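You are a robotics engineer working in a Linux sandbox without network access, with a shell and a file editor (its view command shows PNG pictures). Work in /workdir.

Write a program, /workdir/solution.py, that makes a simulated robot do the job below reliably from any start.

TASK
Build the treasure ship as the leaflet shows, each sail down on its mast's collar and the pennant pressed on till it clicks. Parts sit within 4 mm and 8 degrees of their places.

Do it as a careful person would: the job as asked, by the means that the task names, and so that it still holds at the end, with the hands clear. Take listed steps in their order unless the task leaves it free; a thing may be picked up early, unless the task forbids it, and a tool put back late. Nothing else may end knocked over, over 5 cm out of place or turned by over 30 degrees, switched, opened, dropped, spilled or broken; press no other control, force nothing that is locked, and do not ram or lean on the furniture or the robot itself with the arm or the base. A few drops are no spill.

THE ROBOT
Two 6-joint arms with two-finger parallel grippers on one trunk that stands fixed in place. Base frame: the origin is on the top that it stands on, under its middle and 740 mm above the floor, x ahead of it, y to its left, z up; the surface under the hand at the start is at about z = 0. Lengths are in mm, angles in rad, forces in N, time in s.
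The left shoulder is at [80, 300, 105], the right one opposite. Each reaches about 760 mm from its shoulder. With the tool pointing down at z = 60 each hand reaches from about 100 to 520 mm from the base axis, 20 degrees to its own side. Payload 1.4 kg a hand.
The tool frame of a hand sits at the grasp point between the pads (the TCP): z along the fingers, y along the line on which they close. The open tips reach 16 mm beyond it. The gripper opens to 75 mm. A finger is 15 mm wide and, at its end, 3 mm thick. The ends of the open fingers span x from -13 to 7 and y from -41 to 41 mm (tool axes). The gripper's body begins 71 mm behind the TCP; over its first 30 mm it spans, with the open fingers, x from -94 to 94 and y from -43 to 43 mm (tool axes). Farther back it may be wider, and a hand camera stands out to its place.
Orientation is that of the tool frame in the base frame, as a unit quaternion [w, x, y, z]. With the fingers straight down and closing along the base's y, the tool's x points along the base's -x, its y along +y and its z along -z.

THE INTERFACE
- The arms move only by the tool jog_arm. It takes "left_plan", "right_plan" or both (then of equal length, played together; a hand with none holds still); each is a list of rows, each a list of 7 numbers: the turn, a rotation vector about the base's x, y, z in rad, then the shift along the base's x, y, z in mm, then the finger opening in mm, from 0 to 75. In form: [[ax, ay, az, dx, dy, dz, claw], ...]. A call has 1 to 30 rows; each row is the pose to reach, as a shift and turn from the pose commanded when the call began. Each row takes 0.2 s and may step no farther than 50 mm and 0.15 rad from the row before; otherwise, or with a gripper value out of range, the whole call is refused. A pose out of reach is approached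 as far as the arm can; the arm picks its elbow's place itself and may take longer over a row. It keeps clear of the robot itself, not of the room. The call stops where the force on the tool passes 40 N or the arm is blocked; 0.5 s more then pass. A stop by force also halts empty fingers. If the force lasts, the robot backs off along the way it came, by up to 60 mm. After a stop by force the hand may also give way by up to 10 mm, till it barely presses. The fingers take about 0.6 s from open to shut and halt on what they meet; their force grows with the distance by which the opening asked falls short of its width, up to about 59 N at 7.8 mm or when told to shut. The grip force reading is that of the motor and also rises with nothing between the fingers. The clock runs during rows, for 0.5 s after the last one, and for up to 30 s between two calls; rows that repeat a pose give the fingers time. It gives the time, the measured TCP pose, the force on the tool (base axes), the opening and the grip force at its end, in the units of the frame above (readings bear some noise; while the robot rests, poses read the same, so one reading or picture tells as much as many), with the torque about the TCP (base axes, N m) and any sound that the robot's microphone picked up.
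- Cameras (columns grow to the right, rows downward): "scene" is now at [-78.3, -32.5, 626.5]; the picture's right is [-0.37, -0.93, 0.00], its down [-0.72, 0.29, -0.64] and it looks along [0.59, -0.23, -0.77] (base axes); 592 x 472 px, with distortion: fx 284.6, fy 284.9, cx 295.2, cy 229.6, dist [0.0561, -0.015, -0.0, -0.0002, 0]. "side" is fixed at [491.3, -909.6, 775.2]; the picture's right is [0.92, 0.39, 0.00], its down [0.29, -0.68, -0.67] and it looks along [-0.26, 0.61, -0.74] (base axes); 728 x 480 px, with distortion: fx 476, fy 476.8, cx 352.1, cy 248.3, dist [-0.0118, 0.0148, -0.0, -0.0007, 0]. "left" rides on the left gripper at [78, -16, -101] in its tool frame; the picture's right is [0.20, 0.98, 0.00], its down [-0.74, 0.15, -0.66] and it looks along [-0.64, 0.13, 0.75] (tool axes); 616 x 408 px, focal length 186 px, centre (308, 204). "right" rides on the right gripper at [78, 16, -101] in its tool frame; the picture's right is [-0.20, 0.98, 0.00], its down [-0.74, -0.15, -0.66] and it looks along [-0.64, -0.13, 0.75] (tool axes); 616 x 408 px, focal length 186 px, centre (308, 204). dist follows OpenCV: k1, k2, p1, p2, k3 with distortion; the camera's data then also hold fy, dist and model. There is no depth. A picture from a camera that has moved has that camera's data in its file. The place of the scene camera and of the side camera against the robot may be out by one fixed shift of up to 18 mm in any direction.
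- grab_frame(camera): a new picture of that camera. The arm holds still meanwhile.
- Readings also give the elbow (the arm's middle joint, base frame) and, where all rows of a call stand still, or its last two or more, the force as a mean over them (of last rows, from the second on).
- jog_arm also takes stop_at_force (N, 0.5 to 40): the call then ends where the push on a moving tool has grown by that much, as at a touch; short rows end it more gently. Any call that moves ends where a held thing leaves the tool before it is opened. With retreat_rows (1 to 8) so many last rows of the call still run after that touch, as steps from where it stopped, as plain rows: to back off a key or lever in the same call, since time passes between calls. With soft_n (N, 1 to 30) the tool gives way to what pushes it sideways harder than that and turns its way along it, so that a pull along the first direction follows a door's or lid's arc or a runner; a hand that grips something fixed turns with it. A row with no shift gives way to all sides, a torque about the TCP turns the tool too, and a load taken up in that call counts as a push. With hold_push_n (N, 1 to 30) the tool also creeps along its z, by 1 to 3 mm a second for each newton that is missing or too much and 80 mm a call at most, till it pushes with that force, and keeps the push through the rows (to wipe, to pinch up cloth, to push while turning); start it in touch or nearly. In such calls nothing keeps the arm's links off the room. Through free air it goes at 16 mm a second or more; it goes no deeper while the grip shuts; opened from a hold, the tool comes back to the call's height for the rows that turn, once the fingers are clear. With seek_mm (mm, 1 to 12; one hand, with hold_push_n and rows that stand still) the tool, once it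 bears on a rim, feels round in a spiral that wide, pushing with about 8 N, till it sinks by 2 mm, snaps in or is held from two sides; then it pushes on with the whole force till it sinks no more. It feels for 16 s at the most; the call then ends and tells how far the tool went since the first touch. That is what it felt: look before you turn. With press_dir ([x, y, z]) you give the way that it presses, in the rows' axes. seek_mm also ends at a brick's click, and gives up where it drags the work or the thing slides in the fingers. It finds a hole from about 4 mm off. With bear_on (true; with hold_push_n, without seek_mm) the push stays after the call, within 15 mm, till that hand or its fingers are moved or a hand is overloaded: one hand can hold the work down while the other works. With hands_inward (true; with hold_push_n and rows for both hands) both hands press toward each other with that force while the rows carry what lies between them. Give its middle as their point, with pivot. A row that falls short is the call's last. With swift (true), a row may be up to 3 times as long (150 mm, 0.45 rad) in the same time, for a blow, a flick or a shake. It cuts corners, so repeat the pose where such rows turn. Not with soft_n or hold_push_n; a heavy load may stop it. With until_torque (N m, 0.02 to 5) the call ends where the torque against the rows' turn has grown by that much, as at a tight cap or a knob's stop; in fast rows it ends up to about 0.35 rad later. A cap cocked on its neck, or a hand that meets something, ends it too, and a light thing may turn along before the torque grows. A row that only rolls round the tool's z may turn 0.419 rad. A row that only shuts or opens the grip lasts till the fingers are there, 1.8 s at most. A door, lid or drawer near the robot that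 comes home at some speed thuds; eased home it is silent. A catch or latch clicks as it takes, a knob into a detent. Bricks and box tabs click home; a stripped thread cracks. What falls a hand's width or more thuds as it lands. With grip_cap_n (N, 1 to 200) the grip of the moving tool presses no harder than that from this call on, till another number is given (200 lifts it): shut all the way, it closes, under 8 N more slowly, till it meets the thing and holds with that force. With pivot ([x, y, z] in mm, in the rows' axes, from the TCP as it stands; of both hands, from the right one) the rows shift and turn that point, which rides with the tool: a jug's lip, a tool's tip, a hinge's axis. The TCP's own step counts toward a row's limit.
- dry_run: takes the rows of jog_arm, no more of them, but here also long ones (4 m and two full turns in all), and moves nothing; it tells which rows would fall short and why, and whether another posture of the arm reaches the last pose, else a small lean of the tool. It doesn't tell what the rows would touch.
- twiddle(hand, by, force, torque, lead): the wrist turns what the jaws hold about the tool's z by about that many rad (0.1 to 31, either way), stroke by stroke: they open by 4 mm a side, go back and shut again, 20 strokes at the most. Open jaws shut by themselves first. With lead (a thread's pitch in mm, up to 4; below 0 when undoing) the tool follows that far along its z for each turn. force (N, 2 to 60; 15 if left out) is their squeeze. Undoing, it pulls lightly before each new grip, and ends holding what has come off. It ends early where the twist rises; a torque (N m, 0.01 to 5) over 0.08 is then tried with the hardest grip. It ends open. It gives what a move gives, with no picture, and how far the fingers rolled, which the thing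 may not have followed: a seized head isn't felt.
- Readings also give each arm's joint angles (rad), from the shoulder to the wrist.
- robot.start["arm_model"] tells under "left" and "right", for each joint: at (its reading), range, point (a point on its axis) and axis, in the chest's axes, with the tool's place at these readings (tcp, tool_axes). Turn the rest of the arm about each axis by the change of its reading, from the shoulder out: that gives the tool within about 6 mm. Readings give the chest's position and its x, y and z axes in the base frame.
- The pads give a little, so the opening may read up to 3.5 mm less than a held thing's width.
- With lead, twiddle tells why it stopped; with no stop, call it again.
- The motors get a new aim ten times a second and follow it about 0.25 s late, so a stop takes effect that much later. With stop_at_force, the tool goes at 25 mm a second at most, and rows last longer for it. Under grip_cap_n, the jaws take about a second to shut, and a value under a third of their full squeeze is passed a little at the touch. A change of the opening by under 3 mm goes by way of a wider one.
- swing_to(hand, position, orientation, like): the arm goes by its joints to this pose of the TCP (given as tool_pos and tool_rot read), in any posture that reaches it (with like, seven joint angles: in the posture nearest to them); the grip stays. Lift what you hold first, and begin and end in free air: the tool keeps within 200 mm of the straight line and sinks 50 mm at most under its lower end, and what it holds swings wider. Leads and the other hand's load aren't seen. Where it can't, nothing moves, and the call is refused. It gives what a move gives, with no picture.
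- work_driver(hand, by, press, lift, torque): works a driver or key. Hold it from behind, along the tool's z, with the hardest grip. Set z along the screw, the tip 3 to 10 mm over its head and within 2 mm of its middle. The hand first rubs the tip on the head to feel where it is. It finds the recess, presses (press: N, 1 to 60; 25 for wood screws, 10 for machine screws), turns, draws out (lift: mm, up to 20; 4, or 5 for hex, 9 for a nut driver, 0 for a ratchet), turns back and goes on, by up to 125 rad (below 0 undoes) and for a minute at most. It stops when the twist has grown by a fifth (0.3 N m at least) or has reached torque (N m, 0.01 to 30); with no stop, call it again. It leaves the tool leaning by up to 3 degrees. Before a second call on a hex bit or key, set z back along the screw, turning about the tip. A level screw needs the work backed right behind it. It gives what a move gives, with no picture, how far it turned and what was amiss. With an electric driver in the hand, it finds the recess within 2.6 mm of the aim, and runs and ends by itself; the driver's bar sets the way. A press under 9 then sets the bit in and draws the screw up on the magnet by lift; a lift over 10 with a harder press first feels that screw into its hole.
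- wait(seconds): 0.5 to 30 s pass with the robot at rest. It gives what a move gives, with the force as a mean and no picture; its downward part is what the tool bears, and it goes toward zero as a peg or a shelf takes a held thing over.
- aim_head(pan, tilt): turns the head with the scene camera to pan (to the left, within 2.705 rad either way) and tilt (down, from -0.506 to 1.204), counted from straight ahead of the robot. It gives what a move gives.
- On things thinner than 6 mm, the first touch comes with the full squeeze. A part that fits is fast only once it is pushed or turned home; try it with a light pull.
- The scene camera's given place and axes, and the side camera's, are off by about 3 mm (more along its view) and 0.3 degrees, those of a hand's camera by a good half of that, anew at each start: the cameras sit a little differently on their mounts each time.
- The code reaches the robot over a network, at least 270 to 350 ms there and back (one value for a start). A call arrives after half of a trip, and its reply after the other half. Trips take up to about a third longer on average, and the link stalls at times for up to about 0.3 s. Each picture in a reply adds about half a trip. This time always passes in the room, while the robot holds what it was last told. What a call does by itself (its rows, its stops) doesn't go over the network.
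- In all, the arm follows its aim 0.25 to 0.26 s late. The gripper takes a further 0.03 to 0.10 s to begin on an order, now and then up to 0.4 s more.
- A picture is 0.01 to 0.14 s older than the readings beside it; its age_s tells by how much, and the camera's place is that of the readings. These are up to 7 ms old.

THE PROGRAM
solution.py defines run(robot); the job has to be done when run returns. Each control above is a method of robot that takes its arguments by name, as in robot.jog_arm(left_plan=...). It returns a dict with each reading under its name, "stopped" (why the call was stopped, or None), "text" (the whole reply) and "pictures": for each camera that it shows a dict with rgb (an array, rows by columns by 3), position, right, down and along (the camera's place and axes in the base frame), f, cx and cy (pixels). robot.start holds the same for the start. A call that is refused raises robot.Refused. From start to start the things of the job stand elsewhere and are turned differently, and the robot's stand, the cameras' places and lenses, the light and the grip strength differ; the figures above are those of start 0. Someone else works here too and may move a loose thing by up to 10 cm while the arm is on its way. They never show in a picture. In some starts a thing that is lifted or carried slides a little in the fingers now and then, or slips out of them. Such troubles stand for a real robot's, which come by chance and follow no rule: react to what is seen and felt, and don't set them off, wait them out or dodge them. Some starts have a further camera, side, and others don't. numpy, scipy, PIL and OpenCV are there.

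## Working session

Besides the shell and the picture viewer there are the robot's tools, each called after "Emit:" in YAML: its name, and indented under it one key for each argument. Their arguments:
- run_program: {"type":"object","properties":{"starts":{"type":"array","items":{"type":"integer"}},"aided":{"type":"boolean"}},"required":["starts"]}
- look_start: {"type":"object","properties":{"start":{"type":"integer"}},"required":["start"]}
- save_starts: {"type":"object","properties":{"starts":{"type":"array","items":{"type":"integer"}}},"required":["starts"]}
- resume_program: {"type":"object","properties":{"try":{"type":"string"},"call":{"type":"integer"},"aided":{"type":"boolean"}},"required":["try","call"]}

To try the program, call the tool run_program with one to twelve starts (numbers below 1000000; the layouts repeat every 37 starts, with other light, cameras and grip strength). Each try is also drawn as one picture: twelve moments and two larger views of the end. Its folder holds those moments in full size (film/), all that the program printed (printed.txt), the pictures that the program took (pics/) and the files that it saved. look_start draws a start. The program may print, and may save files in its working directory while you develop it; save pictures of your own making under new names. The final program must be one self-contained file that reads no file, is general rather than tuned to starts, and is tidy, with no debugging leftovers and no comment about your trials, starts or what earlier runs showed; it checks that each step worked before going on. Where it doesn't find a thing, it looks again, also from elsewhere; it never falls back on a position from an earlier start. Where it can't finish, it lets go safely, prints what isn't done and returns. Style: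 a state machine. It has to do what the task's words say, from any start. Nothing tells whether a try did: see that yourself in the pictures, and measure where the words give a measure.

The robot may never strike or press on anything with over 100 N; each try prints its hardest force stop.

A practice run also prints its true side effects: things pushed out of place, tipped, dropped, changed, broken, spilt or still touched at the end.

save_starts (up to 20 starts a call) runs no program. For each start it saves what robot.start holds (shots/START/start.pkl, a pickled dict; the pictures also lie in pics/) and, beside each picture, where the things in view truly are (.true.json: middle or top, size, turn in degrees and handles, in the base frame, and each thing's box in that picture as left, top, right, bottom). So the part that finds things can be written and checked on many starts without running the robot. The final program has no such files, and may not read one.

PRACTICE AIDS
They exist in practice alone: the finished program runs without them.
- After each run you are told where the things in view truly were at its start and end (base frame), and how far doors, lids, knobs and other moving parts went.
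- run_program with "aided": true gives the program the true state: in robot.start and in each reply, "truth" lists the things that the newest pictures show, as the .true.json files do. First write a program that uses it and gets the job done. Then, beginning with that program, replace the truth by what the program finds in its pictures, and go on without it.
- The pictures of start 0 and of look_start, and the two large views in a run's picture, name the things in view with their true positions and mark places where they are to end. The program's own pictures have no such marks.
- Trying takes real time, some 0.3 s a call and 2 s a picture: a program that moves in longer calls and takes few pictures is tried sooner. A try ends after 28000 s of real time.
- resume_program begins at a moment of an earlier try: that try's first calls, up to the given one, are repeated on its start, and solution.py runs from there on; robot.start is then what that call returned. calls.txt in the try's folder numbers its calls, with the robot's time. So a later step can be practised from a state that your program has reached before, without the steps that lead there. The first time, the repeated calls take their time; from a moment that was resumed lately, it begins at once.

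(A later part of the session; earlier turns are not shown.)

```bash
cd /workdir && cat src/75_survey.py src/80_plans.py
```

```text
# --------------------------------------------------------------------------
# Finding things: the big ones with the scene camera, the parts with the hands' cameras.
# --------------------------------------------------------------------------

ROUGHLY = spread(10, 10, 0.4, 4)
Suspect = namedtuple("Suspect", "odds kind pose views")


@functools.lru_cache(maxsize=None)
def viewpoints(side):
    """Postures all over the table in which the hand's camera looks down, and the camera's poses."""
    joints = np.random.default_rng(0).uniform((-1.8, -0.8, 1.15, 0.0, -0.7, -1.9), (1.8, 1.1, 2.6, 1.35, 0.7, 1.9), (14000, 6))
    tools = forward(side, joints)
    cameras, (x, _, z) = tools @ camera_mount(side), tools[:, :3, 3].T
    good = (cameras[:, 2, 2] < -0.3) & (tools[:, 2, 2] < -0.4) & (z > 120) & (cameras[:, 2, 3] > 130) & (z < 380) & (x > 40) & (x < 620)
    return joints[good], cameras[good]


def point_camera(rig, points, weights, near, arms=(), ignored=(), used=(), faces=np.eye(3)):
    """Bring a camera to where it best sees some points and the broad side of faces, from so near, and not from where it has been."""
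    best = 0.0, None, None
    centre = np.average(points, axis=0, weights=weights)
    for arm in arms or rig.arms.values():
        joints, cameras = viewpoints(arm.side)
        x, y, z = np.moveaxis(apply(inverse(cameras), points).astype(np.float32), -1, 0)
        framed = (np.abs(x) < 1.4 * z) & (y > -0.95 * z) & (y < np.minimum(np.maximum(np.abs(x) - 0.55 * z, -0.1 * z), 0.3 * z))
        worth = framed * np.clip(3 - 2 * np.sqrt(x * x + y * y + z * z) / near, 0, 1) * weights
        sights, other = unit(cameras[:, :3, 3] - centre), rig.other(arm)
        ease = norm(sights @ faces) / (1 + norm((joints - arm.joints) * JOINT_WEIGHTS) / 2500)
        for eye in used:
            ease *= np.clip(norm(np.cross(sights, unit(eye - centre))) / (0.9 if other.held else 0.5), 0.1, 1)
        order = np.argsort(-worth.sum(1) * ease)[:3000]
        space, screens = rig.space(arm), rig.bodies(*ignored) + ([other.gripper()] if other.held else [])
        free = (i for batch in np.array_split(order, 60) for i in batch[space.gap(joints[batch]) > 22])
        for i in itertools.islice(free, 12):
            value = worth[i] @ unscreened(points, cameras[i, :3, 3], screens) * ease[i]
            best = max(best, (value, arm, joints[i]), key=lambda choice: choice[0])
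    _, arm, joints = best
    if arm is None:
        raise Setback("no camera gets a view")
    if not rig.other(arm).held:
        rig.park(rig.other(arm), joints)
    rig.travel(arm, joints)
    return arm


def point_camera_at(rig, shape, pose, near=235, **options):
    points = apply(pose, shape.skin[::10])
    return point_camera(rig, points, np.ones(len(points)), near, faces=pose[:3, :3] / np.sqrt(shape.high - shape.low), **options)


def sighting_of(view, kind, pose, doubt, screens):
    """The best fit near a pose, and how much speaks for it in edges and colour."""
    sighting = fit_shape(view, kind.shape, pose, doubt, screens)
    return sighting, min(sighting.quality, sighting.telltale + 0.17) * math.sqrt(paint_agreement(view, kind.shape, sighting.pose, screens))


def scene_view(rig, pan=0.0):
    rig.robot.aim_head(pan=pan, tilt=0.9)
    view = View(rig.robot.grab_frame(camera="scene")["pictures"]["scene"])
    view.blot_balls(np.vstack([arm.balls() for arm in rig.arms.values()]))
    view.balance(view.cast_at(np.linspace(HEAD_BALLS[1, :3], HEAD_BALLS[8, :3], 60), "steel"))
    return view


def find_table(rig):
    """Raise the arms where they are, and fence the table off from the room around it."""
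    for arm in rig.arms.values():
        rig.calibrate_camera(arm)
        rig.follow(arm, [arm.joints, RAISED + arm.joints * (1, 0, 0, 0, 0, 1)])
        rig.calibrate_camera(arm)
    rig.table = (_, right), (far, left) = table_bounds(scene_view(rig))
    note("table", rig.table.ravel())  # dev
    rig.barriers += [block(2000, 2000, 2000, shift(x, y, 0)) for x, y in ((far + 1000, 0), (0, left + 1020), (0, right - 1020))]


def tray_sightings(view, kinds, poses):
    """The score, the fit and the kind for trays at about these poses, turned any way; the wooden fittings tell which way is right."""
    for bare, quarter in itertools.product(poses, BARE_TRAY.symmetries):
        pose = fit_shape(view, BARE_TRAY.shape, bare @ quarter, ROUGHLY).pose
        for kind in kinds:
            sighting, score = sighting_of(view, kind, pose, spread(1, 1, 0.1, 0.2), [])
            fittings = apply(pose, kind.shape.points[kind.shape.points[:, 2] > 15])
            wooden = likeness(view.sample(view.project(fittings)[0]), np.array(PAINT["wood"]))
            yield score + 0.0006 * ((wooden - 0.3) * view.shows(fittings)).sum(), sighting, kind


def note_fixture(rig, thing, pose):
    rig.note_resting(thing, shift(*pose[:2, 3], 0) @ turn(2, heading(pose)))
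    rig.belief.loosen(thing, spread(8, 0, 0, 0))


def find_fixtures(rig):
    """Find the hull, the trays and the leaflet; the head and the arms turn till they are all seen."""
    camera = Node(np.eye(4))
    for widest, pan in itertools.product((1.3, 0.1, 0.6), (0, -0.45, 0.45)):
        missing = {HULL, LEAFLET, RIGGING_TRAY, CARGO_TRAY} - {thing.kind for thing in rig.things}
        if not missing:
            return
        for arm in rig.arms.values():
            rig.park(arm, widest=widest)
        view = scene_view(rig, pan)
        camera.local = view.pose
        rig.belief.reset(camera, spread(9, 9, 0.3, 0.3))
        maps, places = EdgeMaps(view.halved(), rig.bodies()), table_places(rig.table, 9)
        found = [(*sighting_of(view, kind, pose, ROUGHLY, [])[::-1], kind)
                 for kind in (HULL, LEAFLET) if kind in missing for pose in maps.spot(kind, [np.eye(4)], places, 4, 4)]
        found += tray_sightings(view, TRAYS, maps.spot(BARE_TRAY, [np.eye(4)], places, 2, 1))
        seen = {}  # dev
        for score, sighting, kind in sorted(found, key=lambda item: -item[0]):
            if score > 0.48 and all(thing.kind is not kind and norm((thing.pose - sighting.pose)[:2, 3]) > 100 for thing in rig.things):
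                note_fixture(rig, Thing(kind), sighting.pose)
                rig.measure(view, camera, rig.things[-1])
                seen[rig.things[-1]] = score  # dev
        dev_look(rig, None, view, seen)  # dev


def find_fixture_again(rig, thing):
    """Look for the hull or a tray that has been moved; what lay on it is taken to have gone along."""
    old, riders = thing.pose, [other for other in rig.things if other.kind.pinches
                               and (np.abs(apply(inverse(thing.pose), other.middle)) < thing.shape.high)[:2].all()]
    top = max(apply(other.pose, other.shape.corners)[:, 2].max() for other in riders + [thing])
    rig.landmarks[thing], rig.unexplored = SEEN, [block(*2 * thing.shape.high[:2] + 160, top, old)]
    for arm in sorted(rig.arms.values(), key=lambda arm: norm(arm.tool.pose[:3, 3] - thing.middle)):
        with contextlib.suppress(Setback):
            rig.park(arm)
    rig.unexplored, view = [], scene_view(rig)
    places = table_places(rig.table, 9)
    poses = EdgeMaps(view.halved(), []).spot(thing.kind, [np.eye(4)], places[norm(places - old[:3, 3]) < 250], 6, 4)
    poses = [old] + [shift(pose[:3, 3]) @ turn(2, heading(old)) for pose in poses] + [pose for pose in poses if abs(heading(inverse(old) @ pose)) < 0.7]
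    sighting, score = max((sighting_of(view, thing.kind, pose, ROUGHLY, []) for pose in poses), key=lambda found: found[1])
    if score < 0.35:
        raise Setback(f"the {thing.kind.name} isn't found")
    note_fixture(rig, thing, sighting.pose)
    riders = [other for other in riders if other.parent is World]
    for other in riders:
        other.local, other.parent = inverse(old) @ other.local, thing
    calibrate_arm(rig, min(rig.arms.values(), key=lambda arm: (bool(arm.held), norm(arm_base(arm.side) - thing.middle))), thing)
    for other in riders:
        rig.note_resting(other, other.pose)


def calibrate_arm(rig, arm, landmark):
    """Look at a landmark till it is clear how far the arm is off its readings."""
    used = []
    for _ in range(4):
        with contextlib.suppress(Setback):
            point_camera_at(rig, landmark.shape, landmark.pose, 290, arms=[arm], ignored=[landmark], used=used)
            if rig.look(arm, landmark)[0] > 0.6:
                return
        used.append(arm.camera.pose[:3, 3])


def table_view(rig, arm):
    """A hand camera's view without the robot."""
    view = rig.hand_view(arm)
    view.blot_balls(np.vstack([FIXED_BALLS - (0, 0, 0, 6), rig.other(arm).balls()]))
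    view.blot(view.clear, arm.gripper()[0].solids, arm.tool.pose)
    return view


def confirm_tray(rig, tray):
    """See from near by whether a tray stands as it seemed to from afar."""
    arm = point_camera_at(rig, tray.shape, tray.pose, 380, ignored=[tray])
    view, places = table_view(rig, arm), table_places(rig.table, 6)
    poses = EdgeMaps(view.halved(), []).spot(BARE_TRAY, [np.eye(4)], places[norm(places - tray.middle) < 150], 3, 3)
    score, sighting, _ = max(tray_sightings(view, [tray.kind], poses + [tray.pose]), key=lambda found: found[0])
    note("confirm", tray.kind.name, score, sighting_of(view, tray.kind, tray.pose, ROUGHLY, [])[1], dd(sighting.pose, tray.pose))  # dev
    if score > next(tray_sightings(view, [tray.kind], [tray.pose]))[0] + 0.06:
        note_fixture(rig, tray, sighting.pose)
    rig.look(arm, tray, view=view)


def floor_heights(rig, places):
    """The height of the table, tray or deck at each place."""
    heights = np.zeros(len(places))
    for thing in rig.things:
        level = {HULL: DECK, RIGGING_TRAY: TRAY_FLOOR, CARGO_TRAY: TRAY_FLOOR}.get(thing.kind)
        if level:
            near = np.flatnonzero(norm(places[:, :2] - thing.middle[:2]) < thing.shape.radius)
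            over = thing.shape.inside(apply(inverse(thing.pose), places[near] * (1, 1, 0) + (0, 0, level - 2))).any(1)
            heights[near[over]] = level
    return heights


class Search:
    """A look over the table for missing parts. A part counts as found once views from several sides speak for it."""

    RANGE, EVEN, WORTH_A_LOOK, SURE = 390.0, 0.42, 0.07, 0.33  # EVEN is the score of a fit that speaks neither way.

    def __init__(self, rig, missing, fallen, around=None):
        self.rig, self.missing, self.fallen, self.suspects = rig, missing, fallen, []
        grids = table_places(rig.table, 3), table_places(rig.table, 36)
        self.places, self.cells = (grid + np.outer(floor_heights(rig, grid), Z) for grid in grids)
        self.cells = self.cells + 15 * Z
        self.unseen = unscreened(self.cells, np.array([150.0, 0, 900]), rig.bodies()) * 1.0
        self.unseen *= ball_gaps(np.insert(self.cells, 3, 0, axis=1), FIXED_BALLS) > 0
        if not fallen:
            self.places = self.places[self.places[:, 2] < DECK]
        if around is not None:
            self.places = self.places[norm(self.places[:, :2] - around[:2]) < 230]
            self.unseen *= np.exp(-0.5 * (norm(self.cells[:, :2] - around[:2]) / 90) ** 2)
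        self.unseen /= self.unseen.sum()

    def run(self, most_views):
        for _ in range(most_views):
            self.suspects = sorted((s for s in self.suspects if self.is_wanted(s)), key=lambda s: -s.odds)
            left = self.unseen.sum()
            if not self.missing or (left < 0.12 and not self.suspects):
                return
            aimed = self.suspects.pop(0) if self.suspects and self.suspects[0].odds > 0.6 * left - 0.06 else None
            try:
                self.take_in(self.face(aimed) if aimed else point_camera(self.rig, self.cells, self.unseen, 290), aimed)
            except Setback as setback:
                note("search:", setback)  # dev
                continue

    def face(self, suspect, **options):
        return point_camera_at(self.rig, suspect.kind.shape, suspect.pose, used=[view.eye for view in suspect.views], **options)

    def is_wanted(self, suspect):
        """Whether such a part is missing, and no known thing fills its place or stands in line with it."""
        core, eye = apply(suspect.pose, suspect.kind.shape.skin[::8]), suspect.views[0].eye
        taken = any((thing.shape.distance(apply(inverse(thing.pose), core + 3 * Z)) < 2).mean() > 0.35 for thing in self.rig.things)
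        parts = [(thing.shape, thing.pose) for thing in self.rig.things if thing.kind.pinches]
        in_line = unscreened(core + 40 * unit(core - eye), eye, parts).mean() < 0.4
        return not taken and not in_line and any(thing.kind is suspect.kind for thing in self.missing)

    def judge(self, view, camera, kind, pose):
        """How much a view speaks for a part at about this pose; 0 where too little of it would show."""
        screens, skin = self.rig.bodies(), kind.shape.skin[::4]
        if view.shows(apply(pose, skin), screens).mean() < 0.5:
            return 0.0
        doubt = resting_doubt(kind, pose, 1.0, 3.0) + self.rig.belief.doubt(World, camera, pose[:3, 3])
        sighting, score = sighting_of(view, kind, pose, doubt, screens)
        if sighting.count < 20 or view.shows(apply(sighting.pose, skin), screens).mean() < 0.5:
            return 0.0
        return score - self.EVEN - 0.03 * (lean(pose) > 0.3) - 0.06 * (lean(pose) > 2.5)

    def take_in(self, arm, aimed):
        rig, view = self.rig, table_view(self.rig, arm)
        rig.look(arm, *(thing for thing in rig.things if thing.kind is HULL), view=view)
        found = {self.accept(suspect, arm): suspect for suspect in self.confirm(view, arm, aimed) if self.is_wanted(suspect)}
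        self.scan(view, arm)
        for thing, suspect in found.items():
            if rig.belief.own_doubt(thing)[2, 2] > 1:
                rig.look(self.face(suspect._replace(views=[view]), ignored=[thing]), thing)

    def confirm(self, view, arm, aimed):
        """Weigh the suspects that a view shows from a new side; gives those that are sure now, the surest first."""
        waiting, sure = [], []
        for suspect in [aimed] * bool(aimed) + self.suspects:
            middle = apply(suspect.pose, suspect.kind.shape.middle)
            fresh = all(norm(unit(middle - view.eye) - unit(middle - earlier.eye)) > 0.3 for earlier in suspect.views)
            shown = suspect is aimed or (fresh and norm(middle - view.eye) < self.RANGE)
            odds = self.judge(view, arm.camera, suspect.kind, suspect.pose) * (1 if fresh else 0.5) if shown else 0.0
            dev_suspect("again", suspect, odds)  # dev
            weighed = suspect._replace(odds=suspect.odds + odds, views=suspect.views + [view])
            if odds > self.WORTH_A_LOOK / 2 and weighed.odds > self.SURE:
                sure.append(weighed)
            elif odds and weighed.odds > self.WORTH_A_LOOK * 0.7 * len(weighed.views) and odds > -self.WORTH_A_LOOK:
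                waiting.append(weighed)
            elif not odds and suspect is not aimed:
< truncated lines 264-269 >
... it."""
        kind, view, poses = suspect.kind, suspect.views[-1], [suspect.pose]
        if not self.rig.stand_at(kind, suspect.pose):
            maps, apart = self.edge_maps(view), norm((self.places - apply(suspect.pose, kind.shape.middle))[:, :2])
            poses += [pose for rest in kind.rests for pose in maps.spot(kind, [rest], self.places[apart < kind.shape.radius], 3, 3)]
        thing = next(thing for thing in self.missing if thing.kind is kind)
        self.missing.remove(thing)
        self.rig.note_resting(thing, max(poses, key=lambda pose: sum(self.judge(seen, arm.camera, kind, pose) for seen in suspect.views)))
        self.rig.measure(view, arm.camera, thing)
        note("found", thing.kind.name, suspect.odds, len(suspect.views), truth_of(thing))  # dev
        return thing

    def edge_maps(self, view):
        return EdgeMaps(view, [body for body in self.rig.bodies() if not (self.fallen and body[0] is HULL.shape)])

    def scan(self, view, arm):
        rig, maps, places = self.rig, self.edge_maps(view), self.places[norm(self.places - view.eye) < self.RANGE]
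        for kind in dict.fromkeys(thing.kind for thing in self.missing):
            poses = [pose for _, _, pose in rig.stands(kind) if kind not in SAILS and norm(pose[:3, 3] - view.eye) < self.RANGE]
            rests = kind.rests[bool(poses):None if self.fallen else 1]
            poses += maps.spot(kind, rests, places, *((10, 5) if self.fallen else (5, 2)))
            suspects = [Suspect(self.judge(view, arm.camera, kind, pose), kind, pose, [view]) for pose in poses]
            self.suspects += [suspect for suspect in suspects if suspect.odds > self.WORTH_A_LOOK]
            for suspect in suspects: dev_suspect("spot", suspect, None)  # dev
        self.unseen *= 1 - 0.9 * view.shows(self.cells, rig.bodies()) * np.clip((self.RANGE + 20 - norm(self.cells - view.eye)) / 100, 0, 1)


def survey(rig):
    """Find all things at the start; gives the parts that weren't found."""
    find_table(rig)
    find_fixtures(rig)
    parts = [Thing(step.kind) for step in STEPS]
    hull = next((thing for thing in rig.things if thing.kind is HULL), None)
    if hull is None:
        return parts
    trays = [thing for thing in rig.things if thing.kind in TRAYS]
    rig.unexplored = [block(800, 1800, 85 if len(trays) > 1 else 215, shift(400, 0, 0))]
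    rig.unexplored += [block(300, 300, 215, tray.pose) for tray in trays if tray.kind is RIGGING_TRAY]
    for arm in rig.arms.values():
        calibrate_arm(rig, arm, hull)
    for tray in trays:
        with contextlib.suppress(Setback):
            confirm_tray(rig, tray)
            if tray.kind is RIGGING_TRAY:
                rig.unexplored = [block(800, 1800, 85, shift(400, 0, 0)), block(190, 110, 215, tray.pose @ shift(0, 50, 0))]
    Search(rig, parts, fallen=False).run(32)
    if parts:
        Search(rig, parts, fallen=True).run(26)
    rig.unexplored, rig.landmarks = [], {thing: SEEN for thing in rig.things if thing.kind in LANDMARKS}
    return parts
# --------------------------------------------------------------------------
# Plans: which hand takes a part how, and where it is laid down to be taken anew.
# --------------------------------------------------------------------------

# One carry of a part, from one pose to another with one grasp; the last one ends in its seat.
Move = namedtuple("Move", "cost arm thing grasp width source target last")
# The poses that a part may have at one place, and by hand and grasp the cost of holding it there and the best of the poses.
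Station = namedtuple("Station", "poses costs picks")


def reluctance(tools, shunned):
    """The cost of turning the tool in about the same way as when it didn't work."""
    return sum(2.5 * ((tools[..., :3, :3] * tool[:3, :3]).sum((-1, -2)) > 2.85) for tool in shunned)


def free_spots(rig, thing):
    """Level places with room around them: one for each hand, and two that both reach."""
    places = table_places(rig.table, 20)
    places[:, 2] = floor_heights(rig, places)
    reach = 2 * min(thing.shape.radius, 40) + 24
    patches = places[:, None] + level(np.vstack([circle(reach, corners=12), circle(reach / 2, corners=6)]), 4)
    even = (floor_heights(rig, patches.reshape(-1, 3)).reshape(len(places), -1) == places[:, 2:]).all(1)
    bare = shape_gaps(np.insert(patches, 3, 0, axis=-1), rig.obstacles(thing)).min(1) > 3
    places = places[even & bare & (places[:, 2] < DECK)]
    above = np.insert(places + 60 * Z, 3, 15, axis=1)
    crowd = np.vstack([FIXED_BALLS] + [carried(other.pose, other.kind.balls) for other in rig.things if other is not thing])
    room = np.minimum(ball_gaps(above, crowd[crowd[:, 2] > 18]), 100)
    left, right = (norm(places - arm_base(side)) for side in SIDES)
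    spots = []
    for strain in (np.abs(left - 320), np.abs(right - 320)) + (np.maximum(np.abs(left - 300), np.abs(right - 300)),) * 2:
        taken = sum(norm(places - spot) < 60 for spot in spots)
        spots += list(places[np.argsort((strain / 80) ** 2 + 200 / np.maximum(room, 1) + 9 * taken)[:1]])
    return spots


def layovers(rig, thing, lying):
    """Poses in which a part can be left for a while, each with a cost for the risk that it falls over there."""
    kind, obstacles = thing.kind, rig.obstacles(thing)
    rests = kind.rests[1:] if lying else kind.rests[:kind not in (RUDDER, LARGE_SAIL) + MASTS]
    berths = [(spot, rest, 1.0 * (kind in SAILS)) for spot in free_spots(rig, thing) for rest in rests]
    berths += [(place[:3, 3], np.eye(4), 0.0) for _, _, place in rig.stands(kind) if not lying and kind is not RUDDER]
    balls = kind.balls[norm(kind.balls[:, :3] * (1, 1, 0.5)) > 14]
    return [(pose, risk) for spot, rest, risk in berths
            for pose in shift(spot) @ turn(2, np.arange(0, 360 / (kind.folds if lean(rest) < 0.1 else 1), 30) * DEG) @ rest
            if shape_gaps(carried(shift(0, 0, 9) @ pose, balls), obstacles).min() > 1]


class Planner:
    """Finds the cheapest chain of moves that brings one part to its seat, or, if more is to be built first, to a place to wait."""

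    PER_MOVE, GOOD_ENOUGH, AWKWARD = 3.0, 11.0, 7.5
    TWISTS = np.array([10, -10, 18, -18]) * DEG

    def __init__(self, rig, thing, step, seat, shunned, built_first=()):
        self.rig, self.thing, self.grasps, self.obstacles = rig, thing, grasps_of(thing.kind), rig.obstacles(thing)
        self.first, self.stations, self.waits = self.start(step, shunned), [], bool(built_first)
        self.obstacles += built_first
        swings = swings_of(rig, thing, seat)
        seats = (seat @ turn(2, swings)[:, None] @ thing.kind.symmetries).reshape(-1, 4, 4)
        self.last = self.station(seats, step.clear + HOVER, PLAY_TO_LEAVE, apply(seat, step.entries[0] * Z), 0.8 * np.abs(swings))

    def station(self, poses, rise, play, watched, surcharge):
        costs, picks = zip(*(grasp_costs(arm, self.grasps, poses, self.obstacles, rise, play, watched, surcharge)
                             for arm in self.rig.arms.values()))
        return Station(poses, np.array(costs), np.array(picks))

    def at_rest(self, pose, risk, rise=LIFT, shunned=()):
        poses = pose @ self.thing.kind.symmetries
        surcharge = risk + reluctance(poses @ self.grasps.poses[:, None], shunned)
        return self.station(poses, rise, PLAY_TO_TAKE, apply(pose, self.thing.shape.middle), surcharge)

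    def start(self, step, shunned):
        """Where the part is now. If it is hard to get at, it is taken askew: the fingers turn it as they shut."""
        thing = self.thing
        choices = [self.at_rest(thing.pose, 0.0, LIFT if thing.parent is World else step.clear + HOVER, shunned)]
        if choices[0].costs.min() > self.AWKWARD and thing.parent is World:
            askew = shift(thing.middle) @ turn(2, self.TWISTS) @ shift(-thing.middle) @ thing.pose
            choices += [self.at_rest(pose, 3 + 5 * abs(twist), LIFT, shunned) for pose, twist in zip(askew, self.TWISTS)]
        return min(choices, key=lambda station: station.costs.min())

    def move_to(self, station, onward):
        costs = self.first.costs + station.costs
        index = hand, grasp = np.unravel_index(costs.argmin(), costs.shape)
        source, target = (end.poses[end.picks[index]] for end in (self.first, station))
        return Move(costs[index] + onward, list(self.rig.arms.values())[hand], self.thing,
                    self.grasps.poses[grasp], self.grasps.widths[grasp], source, target, station is self.last), station, index

    def cheapest(self):
        """The first move of the cheapest chain over the stations known so far, with its end and its hand and grasp."""
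        costs = np.array([station.costs.ravel() for station in [self.last] + self.stations])
        between = np.array([(costs + row).min(1) for row in costs]) + self.PER_MOVE
        onward = np.r_[0, between[0, 1:]]
        for _ in range(3):
            onward = np.minimum(onward, (between + onward).min(1))
        onward[0] = np.inf if self.waits else 0
        return min(map(self.move_to, [self.last] + self.stations, onward), key=lambda choice: choice[0].cost)

    def best(self):
        """The move to make. Layovers are worked out only where they may pay; what the robot balks at is struck out."""
        detours = [(False, self.GOOD_ENOUGH), (True, 4 * self.GOOD_ENOUGH)]
        while True:
            move, station, index = self.cheapest()
            if detours and move.cost > detours[0][1] and np.isfinite(self.first.costs.min()):
                self.stations += [self.at_rest(*layover) for layover in layovers(self.rig, self.thing, detours.pop(0)[0])]
            elif np.isinf(move.cost):
                return move
            elif self.rig.balks(move.arm, move.source @ move.grasp):
                self.first.costs[index] = np.inf
            elif self.rig.balks(move.arm, move.target @ move.grasp):
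                station.costs[index] = np.inf
            else:
                return move


def plan_move(rig, things, step, seat, shunned):
    """The next move toward a step, with whichever of these parts is handiest."""
    planners = sorted((Planner(rig, thing, step, seat, shunned) for thing in things), key=lambda planner: planner.cheapest()[0].cost)
    for planner in planners:
        move = planner.best()
        if np.isfinite(move.cost):
            return move
    raise Lost(f"no way to bring the {step.name} to its place", things[0], 3)


def seat_of(step, hull):
    bearers = [other for other in STEPS if other.name == step.bearer]
    return (seat_of(bearers[0], hull) if bearers else hull.pose) @ shift(step.seat)


def plan_early_move(rig, thing, step, hull, shunned):
    """A move that brings a part out of a place where the ship would be in the way by the time of its step; else None."""
    earlier = STEPS[:STEPS.index(step)]
    built = [(other.kind.shape, seat_of(other, hull)) for other in earlier]
    obstacles = built + rig.obstacles(thing, *(part for part in rig.things if any(part.kind is other.kind for other in earlier)))
    poses = thing.pose @ thing.kind.symmetries
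    costs = [grasp_costs(arm, grasps_of(thing.kind), poses, obstacles, LIFT, PLAY_TO_TAKE, thing.middle)[0] for arm in rig.arms.values()]
    if np.isfinite(costs).sum() > 2:
        return None
    move = Planner(rig, thing, step, seat_of(step, hull), shunned, built).best()
    return move if np.isfinite(move.cost) else None


def place_to_leave(rig, arm, source, shunned):
    """Where an arm can lay down what it holds, as it holds it: at a free spot, or else where it came from."""
    thing = arm.held
    choices, grasps = [(16.0, source)], Grasps(inverse(thing.local)[None], np.array([arm.width]), np.zeros(1))
    for pose, risk in layovers(rig, thing, lying=False) + layovers(rig, thing, lying=True):
        poses = pose @ thing.kind.symmetries
        costs, picks = grasp_costs(arm, grasps, shift(0, 0, 3) @ poses, rig.obstacles(thing), LIFT, PLAY_TO_LEAVE, pose[:3, 3])
        choices.append((costs[0] + risk + 16 * (lean(pose) > lean(source) + 0.3), poses[picks[0]]))
    return min(choices, key=lambda choice: choice[0] + sum(20 * (norm((choice[1] - pose)[:2, 3]) < 30) for pose in shunned))[1]


# A push round a mast: the arm, the tool's axes, the point of the sail that the fingertips keep to, and how far it goes.
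Stroke = namedtuple("Stroke", "cost arm axes point angle")
RUN_UP, STROKE_STEP = 20 * DEG, 5 * DEG


def stroke_tools(pose, axes, point, angles):
    return shift(apply(pose @ turn(2, angles), point)) @ axes @ shift(0, 0, -11)


def strokes(rig, thing, pose, angle):
    """The ways in which shut fingers can swing a sail or the pennant by this angle or some of it, each with its cost."""
    way, run_up = np.sign(angle), round(RUN_UP / STROKE_STEP)
    angles = way * STROKE_STEP * np.arange(-run_up, abs(angle) / STROKE_STEP + 2)[:, None]
    swung = inverse(pose @ turn(2, np.where(angles * way > 0, angles, 0)))
    azimuth, pitch, roll = np.mgrid[0:360:30, 10:80:20, -90:91:30].reshape(3, -1) * DEG
    axes = tool_pose(np.zeros(3), azimuth, pitch) @ turn(2, roll)
    for (rank, vane), aside, arm in itertools.product(enumerate(thing.kind.vanes), (5.0, 8.0), rig.arms.values()):
        point = vane + way * aside * Y
        space = Space(arm, hand_balls(arm.side, 0), rig.obstacles(thing))
        usable = axes[arm.solve(stroke_tools(pose, axes, point, angles[:run_up + 2]))[1].min(0) > 0.12]
        for chosen in usable:
            tools = stroke_tools(pose, chosen, point, angles) @ shift(np.outer((0, -0.5, -1), STAND_OFF * Z))
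            balls = carried(swung @ tools, space.hand)
            own = thing.shape.distance(balls[..., :3].reshape(-1, 3)).reshape(balls.shape[:-1]) - balls[..., 3]
            if own[0].min() < 5:
                continue
            joints, room = arm.solve(tools)
            gaps = np.where((room > 0.12) & (own.min(-1) > -2.5), space.gap(joints), -1).min(1)
            count = np.cumprod(gaps > 4).sum()
            if count > run_up + 1:
                covered = min(abs(angle), abs(angles[count - 1, 0]))
                cost = 3 * (abs(angle) - covered) + (count < len(angles)) + 15 / gaps[:count].min() + 0.2 / room[:count].min()
                yield Stroke(cost + 0.6 * rank, arm, chosen, point, way * covered)


def plan_stroke(rig, thing, shunned):
    choices = strokes(rig, thing, thing.pose, -heading(thing.local))
    return min(choices, key=lambda stroke: stroke.cost + reluctance(stroke.axes, shunned), default=None)


def swings_of(rig, thing, seat):
    """By how much a part may be turned as it goes in, since it can be swung round afterwards."""
    swings = [0.0]
    for step in (20 * DEG, -20 * DEG) if thing.kind in SAILS else ():
        for swing in step * np.arange(1, 7):
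            if all(stroke.angle != -step for stroke in strokes(rig, thing, seat @ turn(2, swing), -step)):
                break
            swings.append(swing)
    return np.array(swings)
```

```bash
cd /workdir && ./lg 024_74 0 101 | cut -c1-170 | head -80
```

```text
0/0 STATE survey None
1/0 fingers left 0.97 [-1. -0.1 0.4]
3/3 fingers left 0.96 [-1.2 -0.2 0.4]
4/3 fingers right 0.96 [-2.3 0. 3. ]
6/7 fingers right 0.93 [-2.3 0. 3. ]
8/9 table [ -20. -820. 740. 444.]
12/16 look s | leaflet 0.78 | hull 0.71 e-1.5,-7.5,-0.0 y0 t0/0 z0 | cargo 0.69 
14/31 look s
16/36 look s
19/44 look s
21/48 look s
23/52 look s
26/59 look s
28/63 look s
30/68 look s
30/68 search: no camera gets a view
30/68 search: no camera gets a view
30/68 search: no camera gets a view
30/68 search: no camera gets a view
30/68 search: no camera gets a view
30/68 search: no camera gets a view
30/68 search: no camera gets a view
30/68 search: no camera gets a view
30/68 search: no camera gets a view
30/68 search: no camera gets a view
30/68 search: no camera gets a view
30/68 search: no camera gets a view
30/68 search: no camera gets a view
30/68 search: no camera gets a view
30/68 search: no camera gets a view
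30/68 search: no camera gets a view
30/68 search: no camera gets a view
30/68 search: no camera gets a view
30/68 search: no camera gets a view
30/68 search: no camera gets a view
30/68 search: no camera gets a view
30/68 search: no camera gets a view
30/68 search: no camera gets a view
30/68 search: no camera gets a view
30/68 search: no camera gets a view
30/68 search: no camera gets a view
30/68 search: no camera gets a view
30/68 search: no camera gets a view
30/68 search: no camera gets a view
30/68 search: no camera gets a view
30/68 search: no camera gets a view
30/68 search: no camera gets a view
30/68 search: no camera gets a view
30/68 search: no camera gets a view
30/68 search: no camera gets a view
30/68 search: no camera gets a view
30/68 search: no camera gets a view
30/68 search: no camera gets a view
30/68 search: no camera gets a view
30/68 search: no camera gets a view
30/68 search: no camera gets a view
30/68 search: no camera gets a view
30/68 search: no camera gets a view
30/68 search: no camera gets a view
30/68 search: no camera gets a view
30/68 search: no camera gets a view
30/68 search: no camera gets a view
30/68 search: no camera gets a view
30/68 search: no camera gets a view
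30/68 search: no camera gets a view
30/68 search: no camera gets a view
30/68 search: no camera gets a view
30/68 search: no camera gets a view
30/68 search: no camera gets a view
30/68 search: no camera gets a view
30/68 search: no camera gets a view
30/68 search: no camera gets a view
30/68 search: no camera gets a view
30/68 STATE choose None
30/68 STATE search port barrel
33/105 look l | cargo 0.83 
36/144 look r | hull 0.86 e0.4,-2.1,-0.0 y0 t0/0 z0
38/178 look r
40/214 look r | hull 0.76 e0.9,-1.7,-0.0 y0 t0/0 z0
40/214 found small sail 0.84 2 e5.1,-3.1,-7.8 y-0 t1/0 z8
```

```bash
cd /workdir && cat src/70_rig.py
```

```text
# --------------------------------------------------------------------------
# The robot at work: moving its arms and looking at things that it knows.
# --------------------------------------------------------------------------

# Friction holds each joint anywhere within this band about its command; a fading shake frees it.
FRICTION_BAND = np.array([6, 13, -14, 10, 6, 7]) * 1e-3
SETTLE, WIGGLE = np.linspace(2.0, 0.5, 9), np.linspace(2.0, 0.8, 6)
STIFFNESS = np.array([80, 80, 80, 10, 10, 10]) * 1e3  # N mm / rad
TOOL_JITTER = spread(1.4, 1.4, 0.4, 0.4)
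READY_ERROR = 3.0  # How far the tool is from where it is read while the arm stands ready; elsewhere it is more.
RAISED, FOLDED = np.array([0, -0.25, 1.5, 1.3, 0, 0]), np.array([0, -0.45, 1.33, 1.3, 0, 0])
SEEN, GONE = 0.45, 0.22  # Qualities of a fit.
SQUARED_UP = np.diag([0.7, 0.4, 0.7, 0.5 * DEG, 0.8 * DEG, 0.5 * DEG]) ** 2
SLIP = np.diag([3.5, 0.15, 3.5, 0.5 * DEG, 6 * DEG, 0.5 * DEG]) ** 2
TRUST = 0.01  # The weight of a picture of a thing in the hand.
Grip = namedtuple("Grip", "local doubt unsure")  # How a thing was last known to sit in the hand.


class Setback(Exception):
    """A step didn't work, perhaps because a thing isn't as believed. Its weight counts toward giving the step up."""

    def __init__(self, text, thing=None, weight=1):
        super().__init__(text)
        self.thing, self.weight = thing, weight


class Blocked(Setback):
    """An arm met something that wasn't foreseen."""


class Unseen(Setback):
    def __init__(self, thing):
        super().__init__(f"the {thing.kind.name} isn't seen where it should be", thing)


class Lost(Setback):
    """A part has to be sought anew."""


class Dropped(Lost):
    def __init__(self, thing):
        super().__init__(f"the {thing.kind.name} has got away from the fingers", thing)


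class Thing(Node):
    """A part or a fixture. Its play is how far a knock or a slip may move it between two looks."""

    def __init__(self, kind):
        super().__init__(np.eye(4))
        self.kind, self.shape, self.play = kind, kind.shape, np.zeros((6, 6))

    @property
    def middle(self):
        return apply(self.pose, self.shape.middle)


def resting_doubt(kind, pose, up, tilt):
    """The doubt of a thing that may slide and turn where it rests; only parts may also rise and lean."""
    spin = 0.01 if kind.folds == Kind.ROUND and lean(pose) < 0.3 else 250 / kind.shape.radius
    rock = 1.0 if kind.pinches else 0.01
    foot = np.r_[apply(pose, kind.shape.middle)[:2], apply(pose, kind.shape.corners)[:, 2].min()]
    return about(foot, pose, spread(4, up * rock, tilt * rock, spin))


class Arm:
    def __init__(self, side, belief, reply):
        self.side, self.belief, self.held, self.grip, self.casts = side, belief, None, None, []
        foot = belief.reset(Node(shift(arm_base(side))), spread(35, 12, 0.3, 0.1))
        self.linkage = belief.reset(Linkage(side, foot), Linkage.DOUBT)
        self.tool = belief.reset(Node(np.eye(4), self.linkage), TOOL_JITTER)
        axes = in_base_axes(camera_mount(side))
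        self.camera = belief.reset(Node(camera_mount(side), self.tool), axes @ spread(1.5, 3.5, 0.2, 0.2) @ axes.T)
        self.read(reply)
        doubt, ready_place = belief.doubt(self.linkage, World), np.diag([READY_ERROR ** -2] * 3 + [0] * 3)
        belief.learn(self.linkage, World, doubt, self.linkage.pose, np.linalg.inv(np.linalg.inv(doubt) + ready_place))
        self.aim, self.sag = self.linkage.joints, np.zeros(6)
        self.command, self.opening = forward(side, self.aim), min(self.width, WIDE_OPEN)

    def read(self, reply):
        w, x, y, z = reply[self.side + "_tool_rot"]
        self.read_pose(make_pose(reply[self.side + "_tool_pos"], Rotation.from_quat([x, y, z, w]).as_matrix()))
        self.width = reply[self.side + "_grip_width"]

    def read_pose(self, pose):
        joints = solve_joints(self.side, pose)
        self.belief.fade(self.tool, math.exp(-norm((joints - self.linkage.joints) * JOINT_WEIGHTS) / 300), TOOL_JITTER)
        self.linkage.read(joints)

    @property
    def joints(self):
        """The joint angles of a faultless arm with the tool where it truly is."""
        return solve_joints(self.side, self.tool.pose)

    def solve(self, poses):
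        """The joint angles for tool poses, and the room that they leave both in truth and as read.

        The arm's control gets unsteady where it reads the elbow as much straighter than it is, and with the wrist over the foot.
        """
        joints, read = solve_joints(self.side, poses), self.linkage.joints_for(poses) - self.linkage.errors[:6]
        steady = (read[..., 2] - STRETCHED) / (joints[..., 2] - STRETCHED + 1e-6) - 0.58
        outward = norm((poses @ inverse(TOOL))[..., :2, 3] - arm_base(self.side)[:2]) / 150 - 0.4
        return joints, np.minimum.reduce([joint_room(joints), joint_room(read), steady, outward])

    def aim_for(self, pose):
        return self.linkage.reading_for(pose @ inverse(self.tool.local)) - self.sag

    def rows(self, poses):
        return [np.r_[np.roll(difference(pose, self.command), 3), self.opening].tolist() for pose in poses]

    def gripper(self):
        return gripper_shape(round(self.width / 2) * 2), self.tool.pose

    def hand(self):
        load = carried(self.held.local, self.held.kind.balls) if self.held else NO_BALLS
        return np.vstack([hand_balls(self.side, max(self.opening, self.width)), load])

    def balls(self, joints=None):
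        frames = link_frames(self.side, self.joints if joints is None else joints)
        return np.vstack([link_balls(frames), carried(frames[-1], self.hand())])


def eased(start, end, count):
    """So many points from start to end, closer together at both."""
    pace = np.minimum(np.minimum(np.arange(1, count + 1), np.arange(count, 0, -1)), 3)
    return start + np.outer(np.cumsum(pace) / pace.sum(), end - start)


class Rig:
    def __init__(self, robot):
        self.robot, self.belief, self.heard, self.chance = robot, Belief(), "", np.random.default_rng(0)
        self.things, self.unexplored, self.table = [], [], None
        self.landmarks = {}  # From the end of the survey on: how well the hull and each tray were last seen.
        self.barriers = [block(72, 200, 16, shift(arm_base(side))) for side in SIDES]
        self.arms = {side: Arm(side, self.belief, robot.start) for side in SIDES}

    def other(self, arm):
        return next(other for other in self.arms.values() if other is not arm)

    def obstacles(self, *ignored):
        return self.bodies(*ignored) + self.barriers

    def bodies(self, *ignored):
        return [(thing.shape, thing.pose) for thing in self.things if thing not in ignored]

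    def space(self, arm):
        return Space(arm, arm.hand(), self.obstacles(arm.held) + self.unexplored, self.other(arm).balls() + (0, 0, 0, 15))

    def stands(self, kind):
        """The trays' pegs, holes or slots that keep a kind upright: the tray, the way in, and the pose there."""
        return [(tray, stand, tray.pose @ shift(stand.seat)) for tray in self.things for stand in STANDS
                if stand.kind is kind and stand.bearer == tray.kind.name]

    def stand_at(self, kind, pose):
        return next((found for found in self.stands(kind) if norm((found[2] - pose)[:3, 3]) < 8 and lean(pose) < 0.3), None)

    def note_resting(self, thing, pose):
        """Take a thing as resting at about this pose. Beside a rim, a part may lean on that or stand on either side of it."""
        thing.local, thing.parent, thing.play = pose, World, resting_doubt(thing.kind, pose, 1.0, 3.5)
        stand, skin = self.stand_at(thing.kind, pose), np.maximum(apply(pose, thing.shape.skin), (-np.inf, -np.inf, TRAY_FLOOR + 6))
        propped = not stand and shape_gaps(np.insert(skin, 3, 0, axis=1), self.bodies(thing)).min() < 5
        self.belief.reset(thing, resting_doubt(thing.kind, pose, *((4.5, 5.0) if propped else (0.25, 0.8))))
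        if thing not in self.things:
            self.things.append(thing)
        if stand and thing.kind is RUDDER:
            self.note_seated(thing, stand[0], shift(stand[1].seat))
            thing.play = 0.02 * thing.play

    def note_held(self, thing, arm, grasp):
        """Take a thing as held. The pads have squared it up; it may yet slide along them and turn between them."""
        error = difference(inverse(arm.tool.pose) @ thing.pose @ grasp, np.eye(4))
        thing.local, thing.parent = nudged(np.eye(4), error * (1, 0, 1, 0, 1, 0)) @ inverse(grasp), arm.tool
        thing.play, axes = about(np.zeros(3), thing.local, SLIP), in_base_axes(thing.local)
        rolled = axes @ spread(0, 0, 0, 7 * (thing.kind is PENNANT)) @ axes.T
        arm.held, arm.grip = thing, Grip(thing.local, about(np.zeros(3), thing.local, SQUARED_UP) + rolled, thing.kind in (PENNANT, RUDDER))
        self.belief.reset(thing, arm.grip.doubt)

    def note_seated(self, thing, bearer, seat):
        """Take a thing as sitting in its seat, where a mast may lean and what sits on a mast may swing."""
        thing.local, thing.parent = seat, bearer
        if thing.kind in MASTS:
            thing.play = about(apply(seat, 12 * Z), seat, spread(0.3, 0.1, 1.5, 0.01))
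        else:
            thing.play = spread(0.5, 0.5, *((0.2, 0.01) if thing.kind is BARREL else (1.2, 7) if thing.kind.vanes else (1.0, 1.5)))
        self.belief.reset(thing, thing.play)

    def play(self, arm, aims, shakes=(), **options):
        """Go through joint aims, one to a row, leading them against friction; the last are shaken by so many friction bands."""
        joints, plain = np.array(aims), len(aims) - len(shakes)
        joints[:plain] += 0.6 * np.abs(FRICTION_BAND) * np.tanh(np.diff(joints[:plain], axis=0, prepend=[arm.aim]) / 0.002)
        joints[plain:] += np.outer(np.multiply(shakes, (-1) ** np.arange(len(shakes))), FRICTION_BAND)
        poses = [arm.command]
        for pose in forward(arm.side, np.vstack([joints, aims[-1]]).clip(JOINT_LOW, JOINT_HIGH)):
            step = difference(pose, poses[-1])
            count = int(max(norm(step[:3]) / 49, norm(step[3:]) / 0.145)) + 1
            poses += [nudged(poses[-1], step * (i + 1) / count) for i in range(count)]
        for first in range(1, len(poses), 30):
            chunk = poses[first:first + 30]
            reply = self.robot.jog_arm(**{arm.side + "_plan": arm.rows(chunk)}, **options)
            self.heard += reply["text"]
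            self.belief.fade(arm.tool, 0.98, TOOL_JITTER)
            arm.read(reply)
            arm.command, arm.aim = chunk[-1], aims[-1]
            stopped = reply["stopped"] or ("out of reach" in reply["text"] and "out of reach")
            if stopped:
                arm.aim = arm.linkage.joints
                arm.command = forward(arm.side, arm.aim)
            if arm.held and (arm.width < 1 or "left the tool" in reply["text"]):
                thing, arm.held = arm.held, None
                raise Dropped(thing)
            if stopped:
                raise Blocked(f"the {arm.side} arm stopped: {stopped}")

    def glide(self, arm, pose, pace=12.0, shakes=(), **options):
        """Move the tool in a straight line, by so many mm a row, then shake it to rest."""
        start, aim = forward(arm.side, arm.aim), arm.aim_for(pose)
        step = difference(forward(arm.side, aim), start)
        count = int(max(norm(step[:3]), 150 * norm(step[3:])) / pace) + 1
        aims = [solve_joints(arm.side, nudged(start, step * i / count)) for i in range(1, count)]
        self.play(arm, aims + [aim] * max(1, len(shakes)), shakes, **options)

    def settle(self, arm, pose, *things):
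        """Glide to a pose in free air, look at things from there, and note how far the arm sags."""
        self.glide(arm, pose, 7, SETTLE)
        seen = self.look(arm, *things)
        arm.sag += 0.35 * (np.clip(arm.linkage.joints - arm.aim, -0.012, 0.012) - arm.sag)
        note("sag", (arm.linkage.joints - arm.aim) * 1e3)  # dev
        return seen

    def press(self, arm, newtons):
        """Press what an arm holds straight down from where it is; with no force, ease off."""
        joints = arm.linkage.joints
        wrench = -newtons * np.r_[Z, np.cross(arm.held.pose[:3, 3] - arm.tool.pose[:3, 3], Z)]
        aim = joints - arm.sag + wrench @ jacobian(arm.side, joints) / STIFFNESS
        self.play(arm, [*np.linspace(arm.aim, aim, 4)[1:]] + [aim] * 5, WIGGLE)

    def check_landmarks(self):
        for thing, quality in self.landmarks.items():
            if quality < GONE:
                raise Unseen(thing)

    def balks(self, arm, pose):
        """Whether the robot would keep a hand from coming to this pose, as too near to itself."""
        if Space(arm, hand_balls(arm.side, WIDE_OPEN), []).gaps_to_robot(arm.aim_for(pose))[0].min() > 55:
            return False
        self.park(self.other(arm), arm.solve(pose)[0])
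        approach = [arm.aim_for(pose @ shift(0, 0, -back)) for back in (STAND_OFF, STAND_OFF / 2)]
        approach += [arm.aim_for(shift(aside) @ pose) for aside in np.vstack([level(circle(8, corners=4), -3), LIFT * Z])]
        corners = [arm.aim] + [RAISED + aim * np.eye(6)[0] for aim in (arm.aim, approach[0])] + [approach[0]]
        aims = np.vstack([np.linspace(a, b, 8)[1:] for a, b in zip(corners, corners[1:])] + approach)
        text = self.robot.dry_run(**{arm.side + "_plan": arm.rows(forward(arm.side, aims))})["text"]
        return "body" in text

    def travel(self, arm, joints):
        """Go round all that stands in the way."""
        self.check_landmarks()
        space = self.space(arm)
        route = next(filter(None, (space.path(arm.joints, joints, margin, self.chance) for margin in (28, 14, 8))), None)
        if route is None:
            raise Setback(f"no free way for the {arm.side} arm")
        self.follow(arm, route)

    def follow(self, arm, route):
        aims = []
        for start, end in zip(route, route[1:]):
            poses = forward(arm.side, np.linspace(start, end, 9))
            steps = np.array([difference(b, a) for a, b in zip(poses, poses[1:])])
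            count = int(8 * max(norm(steps[:, :3]).max() / 40, norm(steps[:, 3:]).max() / 0.135)) + 3
            aims += [arm.aim_for(pose) for pose in forward(arm.side, eased(start, end, count))]
        try:
            self.play(arm, aims)
        except Blocked:
            reached = norm((aims - arm.aim) * JOINT_WEIGHTS).argmin()
            ahead = forward(arm.side, aims[min(reached + 2, len(aims) - 1)])
            self.play(arm, aims[max(reached - 1, 0)::-1])
            self.unexplored.append(block(20, 20, 20, ahead))
            raise

    def reach(self, arm, pose):
        """Get the other arm out of the way, then travel to a pose."""
        joints, room = arm.solve(pose)
        self.park(self.other(arm), joints)
        if room < 0.02 or self.space(arm).gap(joints) < -4:
            raise Setback(f"the {arm.side} hand can't get there")
        self.travel(arm, joints)

    def park(self, arm, goal=None, widest=1.3):
        """Raise an arm and swing it as far aside as the table goes, clear of the other arm and of that one's goal."""
        swings, other = np.outer(np.linspace(widest, 0.1, 9), np.eye(6)[0] * SIDES[arm.side]), self.other(arm)
        postures, hand = np.vstack([RAISED + swings, FOLDED + swings]), np.vstack([hand_balls(arm.side, WIDE_OPEN), arm.hand()])
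        to_room = np.minimum(Space(arm, hand, self.barriers).gap(postures), 25)
        to_other = np.minimum(Space(arm, hand, [], np.vstack([other.balls(), other.balls(goal)]) + (0, 0, 0, 40)).gaps(postures), 25)
        parked = postures[(to_room + to_other.mean(1) + 0.1 * to_other.min(1)).argmax()]
        if np.abs(arm.joints - parked).max() > 0.15:
            self.travel(arm, parked)

    def set_fingers(self, arm, opening, **options):
        arm.opening = opening
        self.play(arm, [arm.aim], **options)

    def hand_view(self, arm):
        view = View(self.robot.grab_frame(camera=arm.side)["pictures"][arm.side])
        arm.read_pose(view.pose @ inverse(camera_mount(arm.side)))
        view.pose = arm.camera.pose
        arm.casts.append(0.8 * view.cast_at(apply(arm.tool.pose, arm.gripper()[0].skin), "any"))
        view.balance(np.median(arm.casts, axis=0))
        return view

    def screens(self, *ignored):
        """All that may hide something from a camera."""
        return self.bodies(*ignored) + [arm.gripper() for arm in self.arms.values()]

    def look(self, arm, *things, view=None):
        """Measure the landmarks near a hand's camera, then these things; gives how well each of them was seen."""
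        view = view or self.hand_view(arm)
        near = [thing for kind in LANDMARKS for thing in self.things if thing.kind is kind
                and norm((thing.middle - view.eye)[:2]) < 150 + view.pose[2, 3]]
        found = {thing: self.measure_held(view, arm) if thing is arm.held else self.measure(view, arm.camera, thing)
                 for thing in dict.fromkeys(near + list(things))}
        self.landmarks.update({thing: found[thing] for thing in near if thing in self.landmarks and not math.isnan(found[thing])})
        dev_look(self, arm, view, found)  # dev
        return [found[thing] for thing in things]

    def measure(self, view, camera, thing):
        """Fit a thing to a view and learn from it. Gives the quality of the fit, or nan where too little shows."""
        view.pose, screens = camera.pose, self.screens(thing)
        doubt = self.belief.doubt(thing, camera) + sighting_slack(view.eye, thing.pose, thing.shape)
        axes, chosen = in_base_axes(thing.parent.pose), None
        for share in (0.003, 1.0, 6.0):
            wider = doubt + share * axes @ thing.play @ axes.T
            sighting = fit_shape(view, thing.shape, thing.pose, wider, screens)
            if chosen is None or sighting.quality > chosen[0].quality + 0.07:
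                chosen = sighting, share, wider
            if sighting.count == 0 or sighting.quality > (0.8 if share < 1 and thing.kind.pinches else 0.62):
                break
        sighting, share, wider = chosen
        if sighting.count < (20 if thing.kind.pinches else 90):
            return math.nan
        quality = sighting.quality - (0.015 * share if thing.kind.pinches else 0.15 * min(share, 1))
        if quality >= SEEN:
            self.belief.loosen(thing, share * thing.play)
            self.belief.learn(thing, camera, wider, sighting.pose, sighting.covariance)
        DEV['share'][thing] = share  # dev
        return quality

    def measure_held(self, view, arm):
        """Fit what a hand holds to its own camera's view. All such views err alike, so each replaces the last."""
        thing, grip, axes, chosen = arm.held, arm.grip, in_base_axes(arm.tool.pose), None
        view.pose, thing.local = arm.camera.pose, grip.local
        for share in (0.03, 1.0, 6.0):
            doubt = axes @ (grip.doubt + share * thing.play) @ axes.T
            sighting = fit_shape(view, thing.shape, thing.pose, doubt, self.screens(thing))
            if chosen is None or sighting.quality + sighting.telltale > 1.2 * (chosen.quality + chosen.telltale) + 0.04:
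                chosen, evidence = sighting, Evidence(sighting, thing.pose, doubt, TRUST)
            if sighting.count == 0 or sighting.quality + sighting.telltale > 1.45:
                break
        if chosen.count < 20:
            return math.nan
        if chosen.quality >= SEEN:
            firm, slid = (evidence.weighed(axes @ (grip.doubt + share * thing.play) @ axes.T) for share in (0, 1.5))
            slipped = slid[0] > firm[0] + 1.5
            DEV['odds'] = slid[0] - firm[0]; DEV['share'][thing] = float(slipped)  # dev
            _, step, doubt = slid if slipped else firm
            thing.move(axes.T @ step)
            self.belief.reset(thing, axes.T @ doubt @ axes)
            if slipped:
                arm.grip = Grip(thing.local, axes.T @ doubt @ axes, True)
        return chosen.quality

    def calibrate_camera(self, arm):
        """Find out from the fingers in its picture how a hand's camera sits on its mount."""
        view = self.hand_view(arm)
        doubt = self.belief.doubt(arm.tool, arm.camera) + spread(0.2, 0.2, 0.2, 0.2)
        sighting = fit_shape(view, gripper_shape(round(arm.width)), arm.tool.pose, doubt)
        if sighting.quality >= SEEN:
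            self.belief.learn(arm.tool, arm.camera, doubt, sighting.pose, sighting.covariance)
        note("fingers", arm.side, sighting.quality, difference(arm.camera.local, camera_mount(arm.side))[:3])  # dev
        return sighting.quality >= SEEN
```

```bash
cd /workdir/dev && FULL=1 COLS=2 python lk.py 024_74 12 14 16 21 2>&1 | tail -3; cat lk.py | head -40
```

```text
# usage: lk.py run n1 n2 ...  (env FULL=1 whole picture, SZ size)
from models import *
def load(run,n):
    d=pickle.load(open(glob.glob(f'/workdir/runs/{run}/looks/{n}.pkl')[0],'rb'));d['pic']['rgb']=cv2.imdecode(d['pic']['rgb'],1);v=View(d['pic']);v.pose=d['pose'];return d,v
if __name__=='__main__':
    ims=[];run=None;os.system('rm -f /workdir/tmp/a.png')
    for n in sys.argv[1:]:
        if '_' in n: run=n.replace('_','_start');continue
        d,v=load(run,n);it=[(KINDS[k].shape,p) for k,p,q in d['things']]
        scr=it+[(KINDS[k].shape,p) for k,p in d['all'] if not any(np.allclose(p,b) for a,b in it)]+([(gripper_shape(round(d['width'])),d['tool'])] if d['tool'] is not None else [])
        small=[i for i in it if i[0].radius<120] or it
        if os.environ.get('FULL') or not it: kw=dict(k=float(os.environ.get('FULL',1)),pad=0,box=[(0,0),v.size])
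        else: kw=dict(size=int(os.environ.get('SZ',330)),pad=int(os.environ.get('PAD',30)),box=np.clip(np.vstack([v.project(apply(p,s.corners))[0] for s,p in small]),0,v.size))
        ims.append(overlay(v,[] if os.environ.get('RAW') else it,text=n+' '+' '.join('%.2f'%t[2] for t in d['things']),screens=scr,flip=d['tool'] is not None,**kw))
    grid(ims,min(len(ims),int(os.environ.get('COLS',2 if os.environ.get('FULL') else 4))))
```

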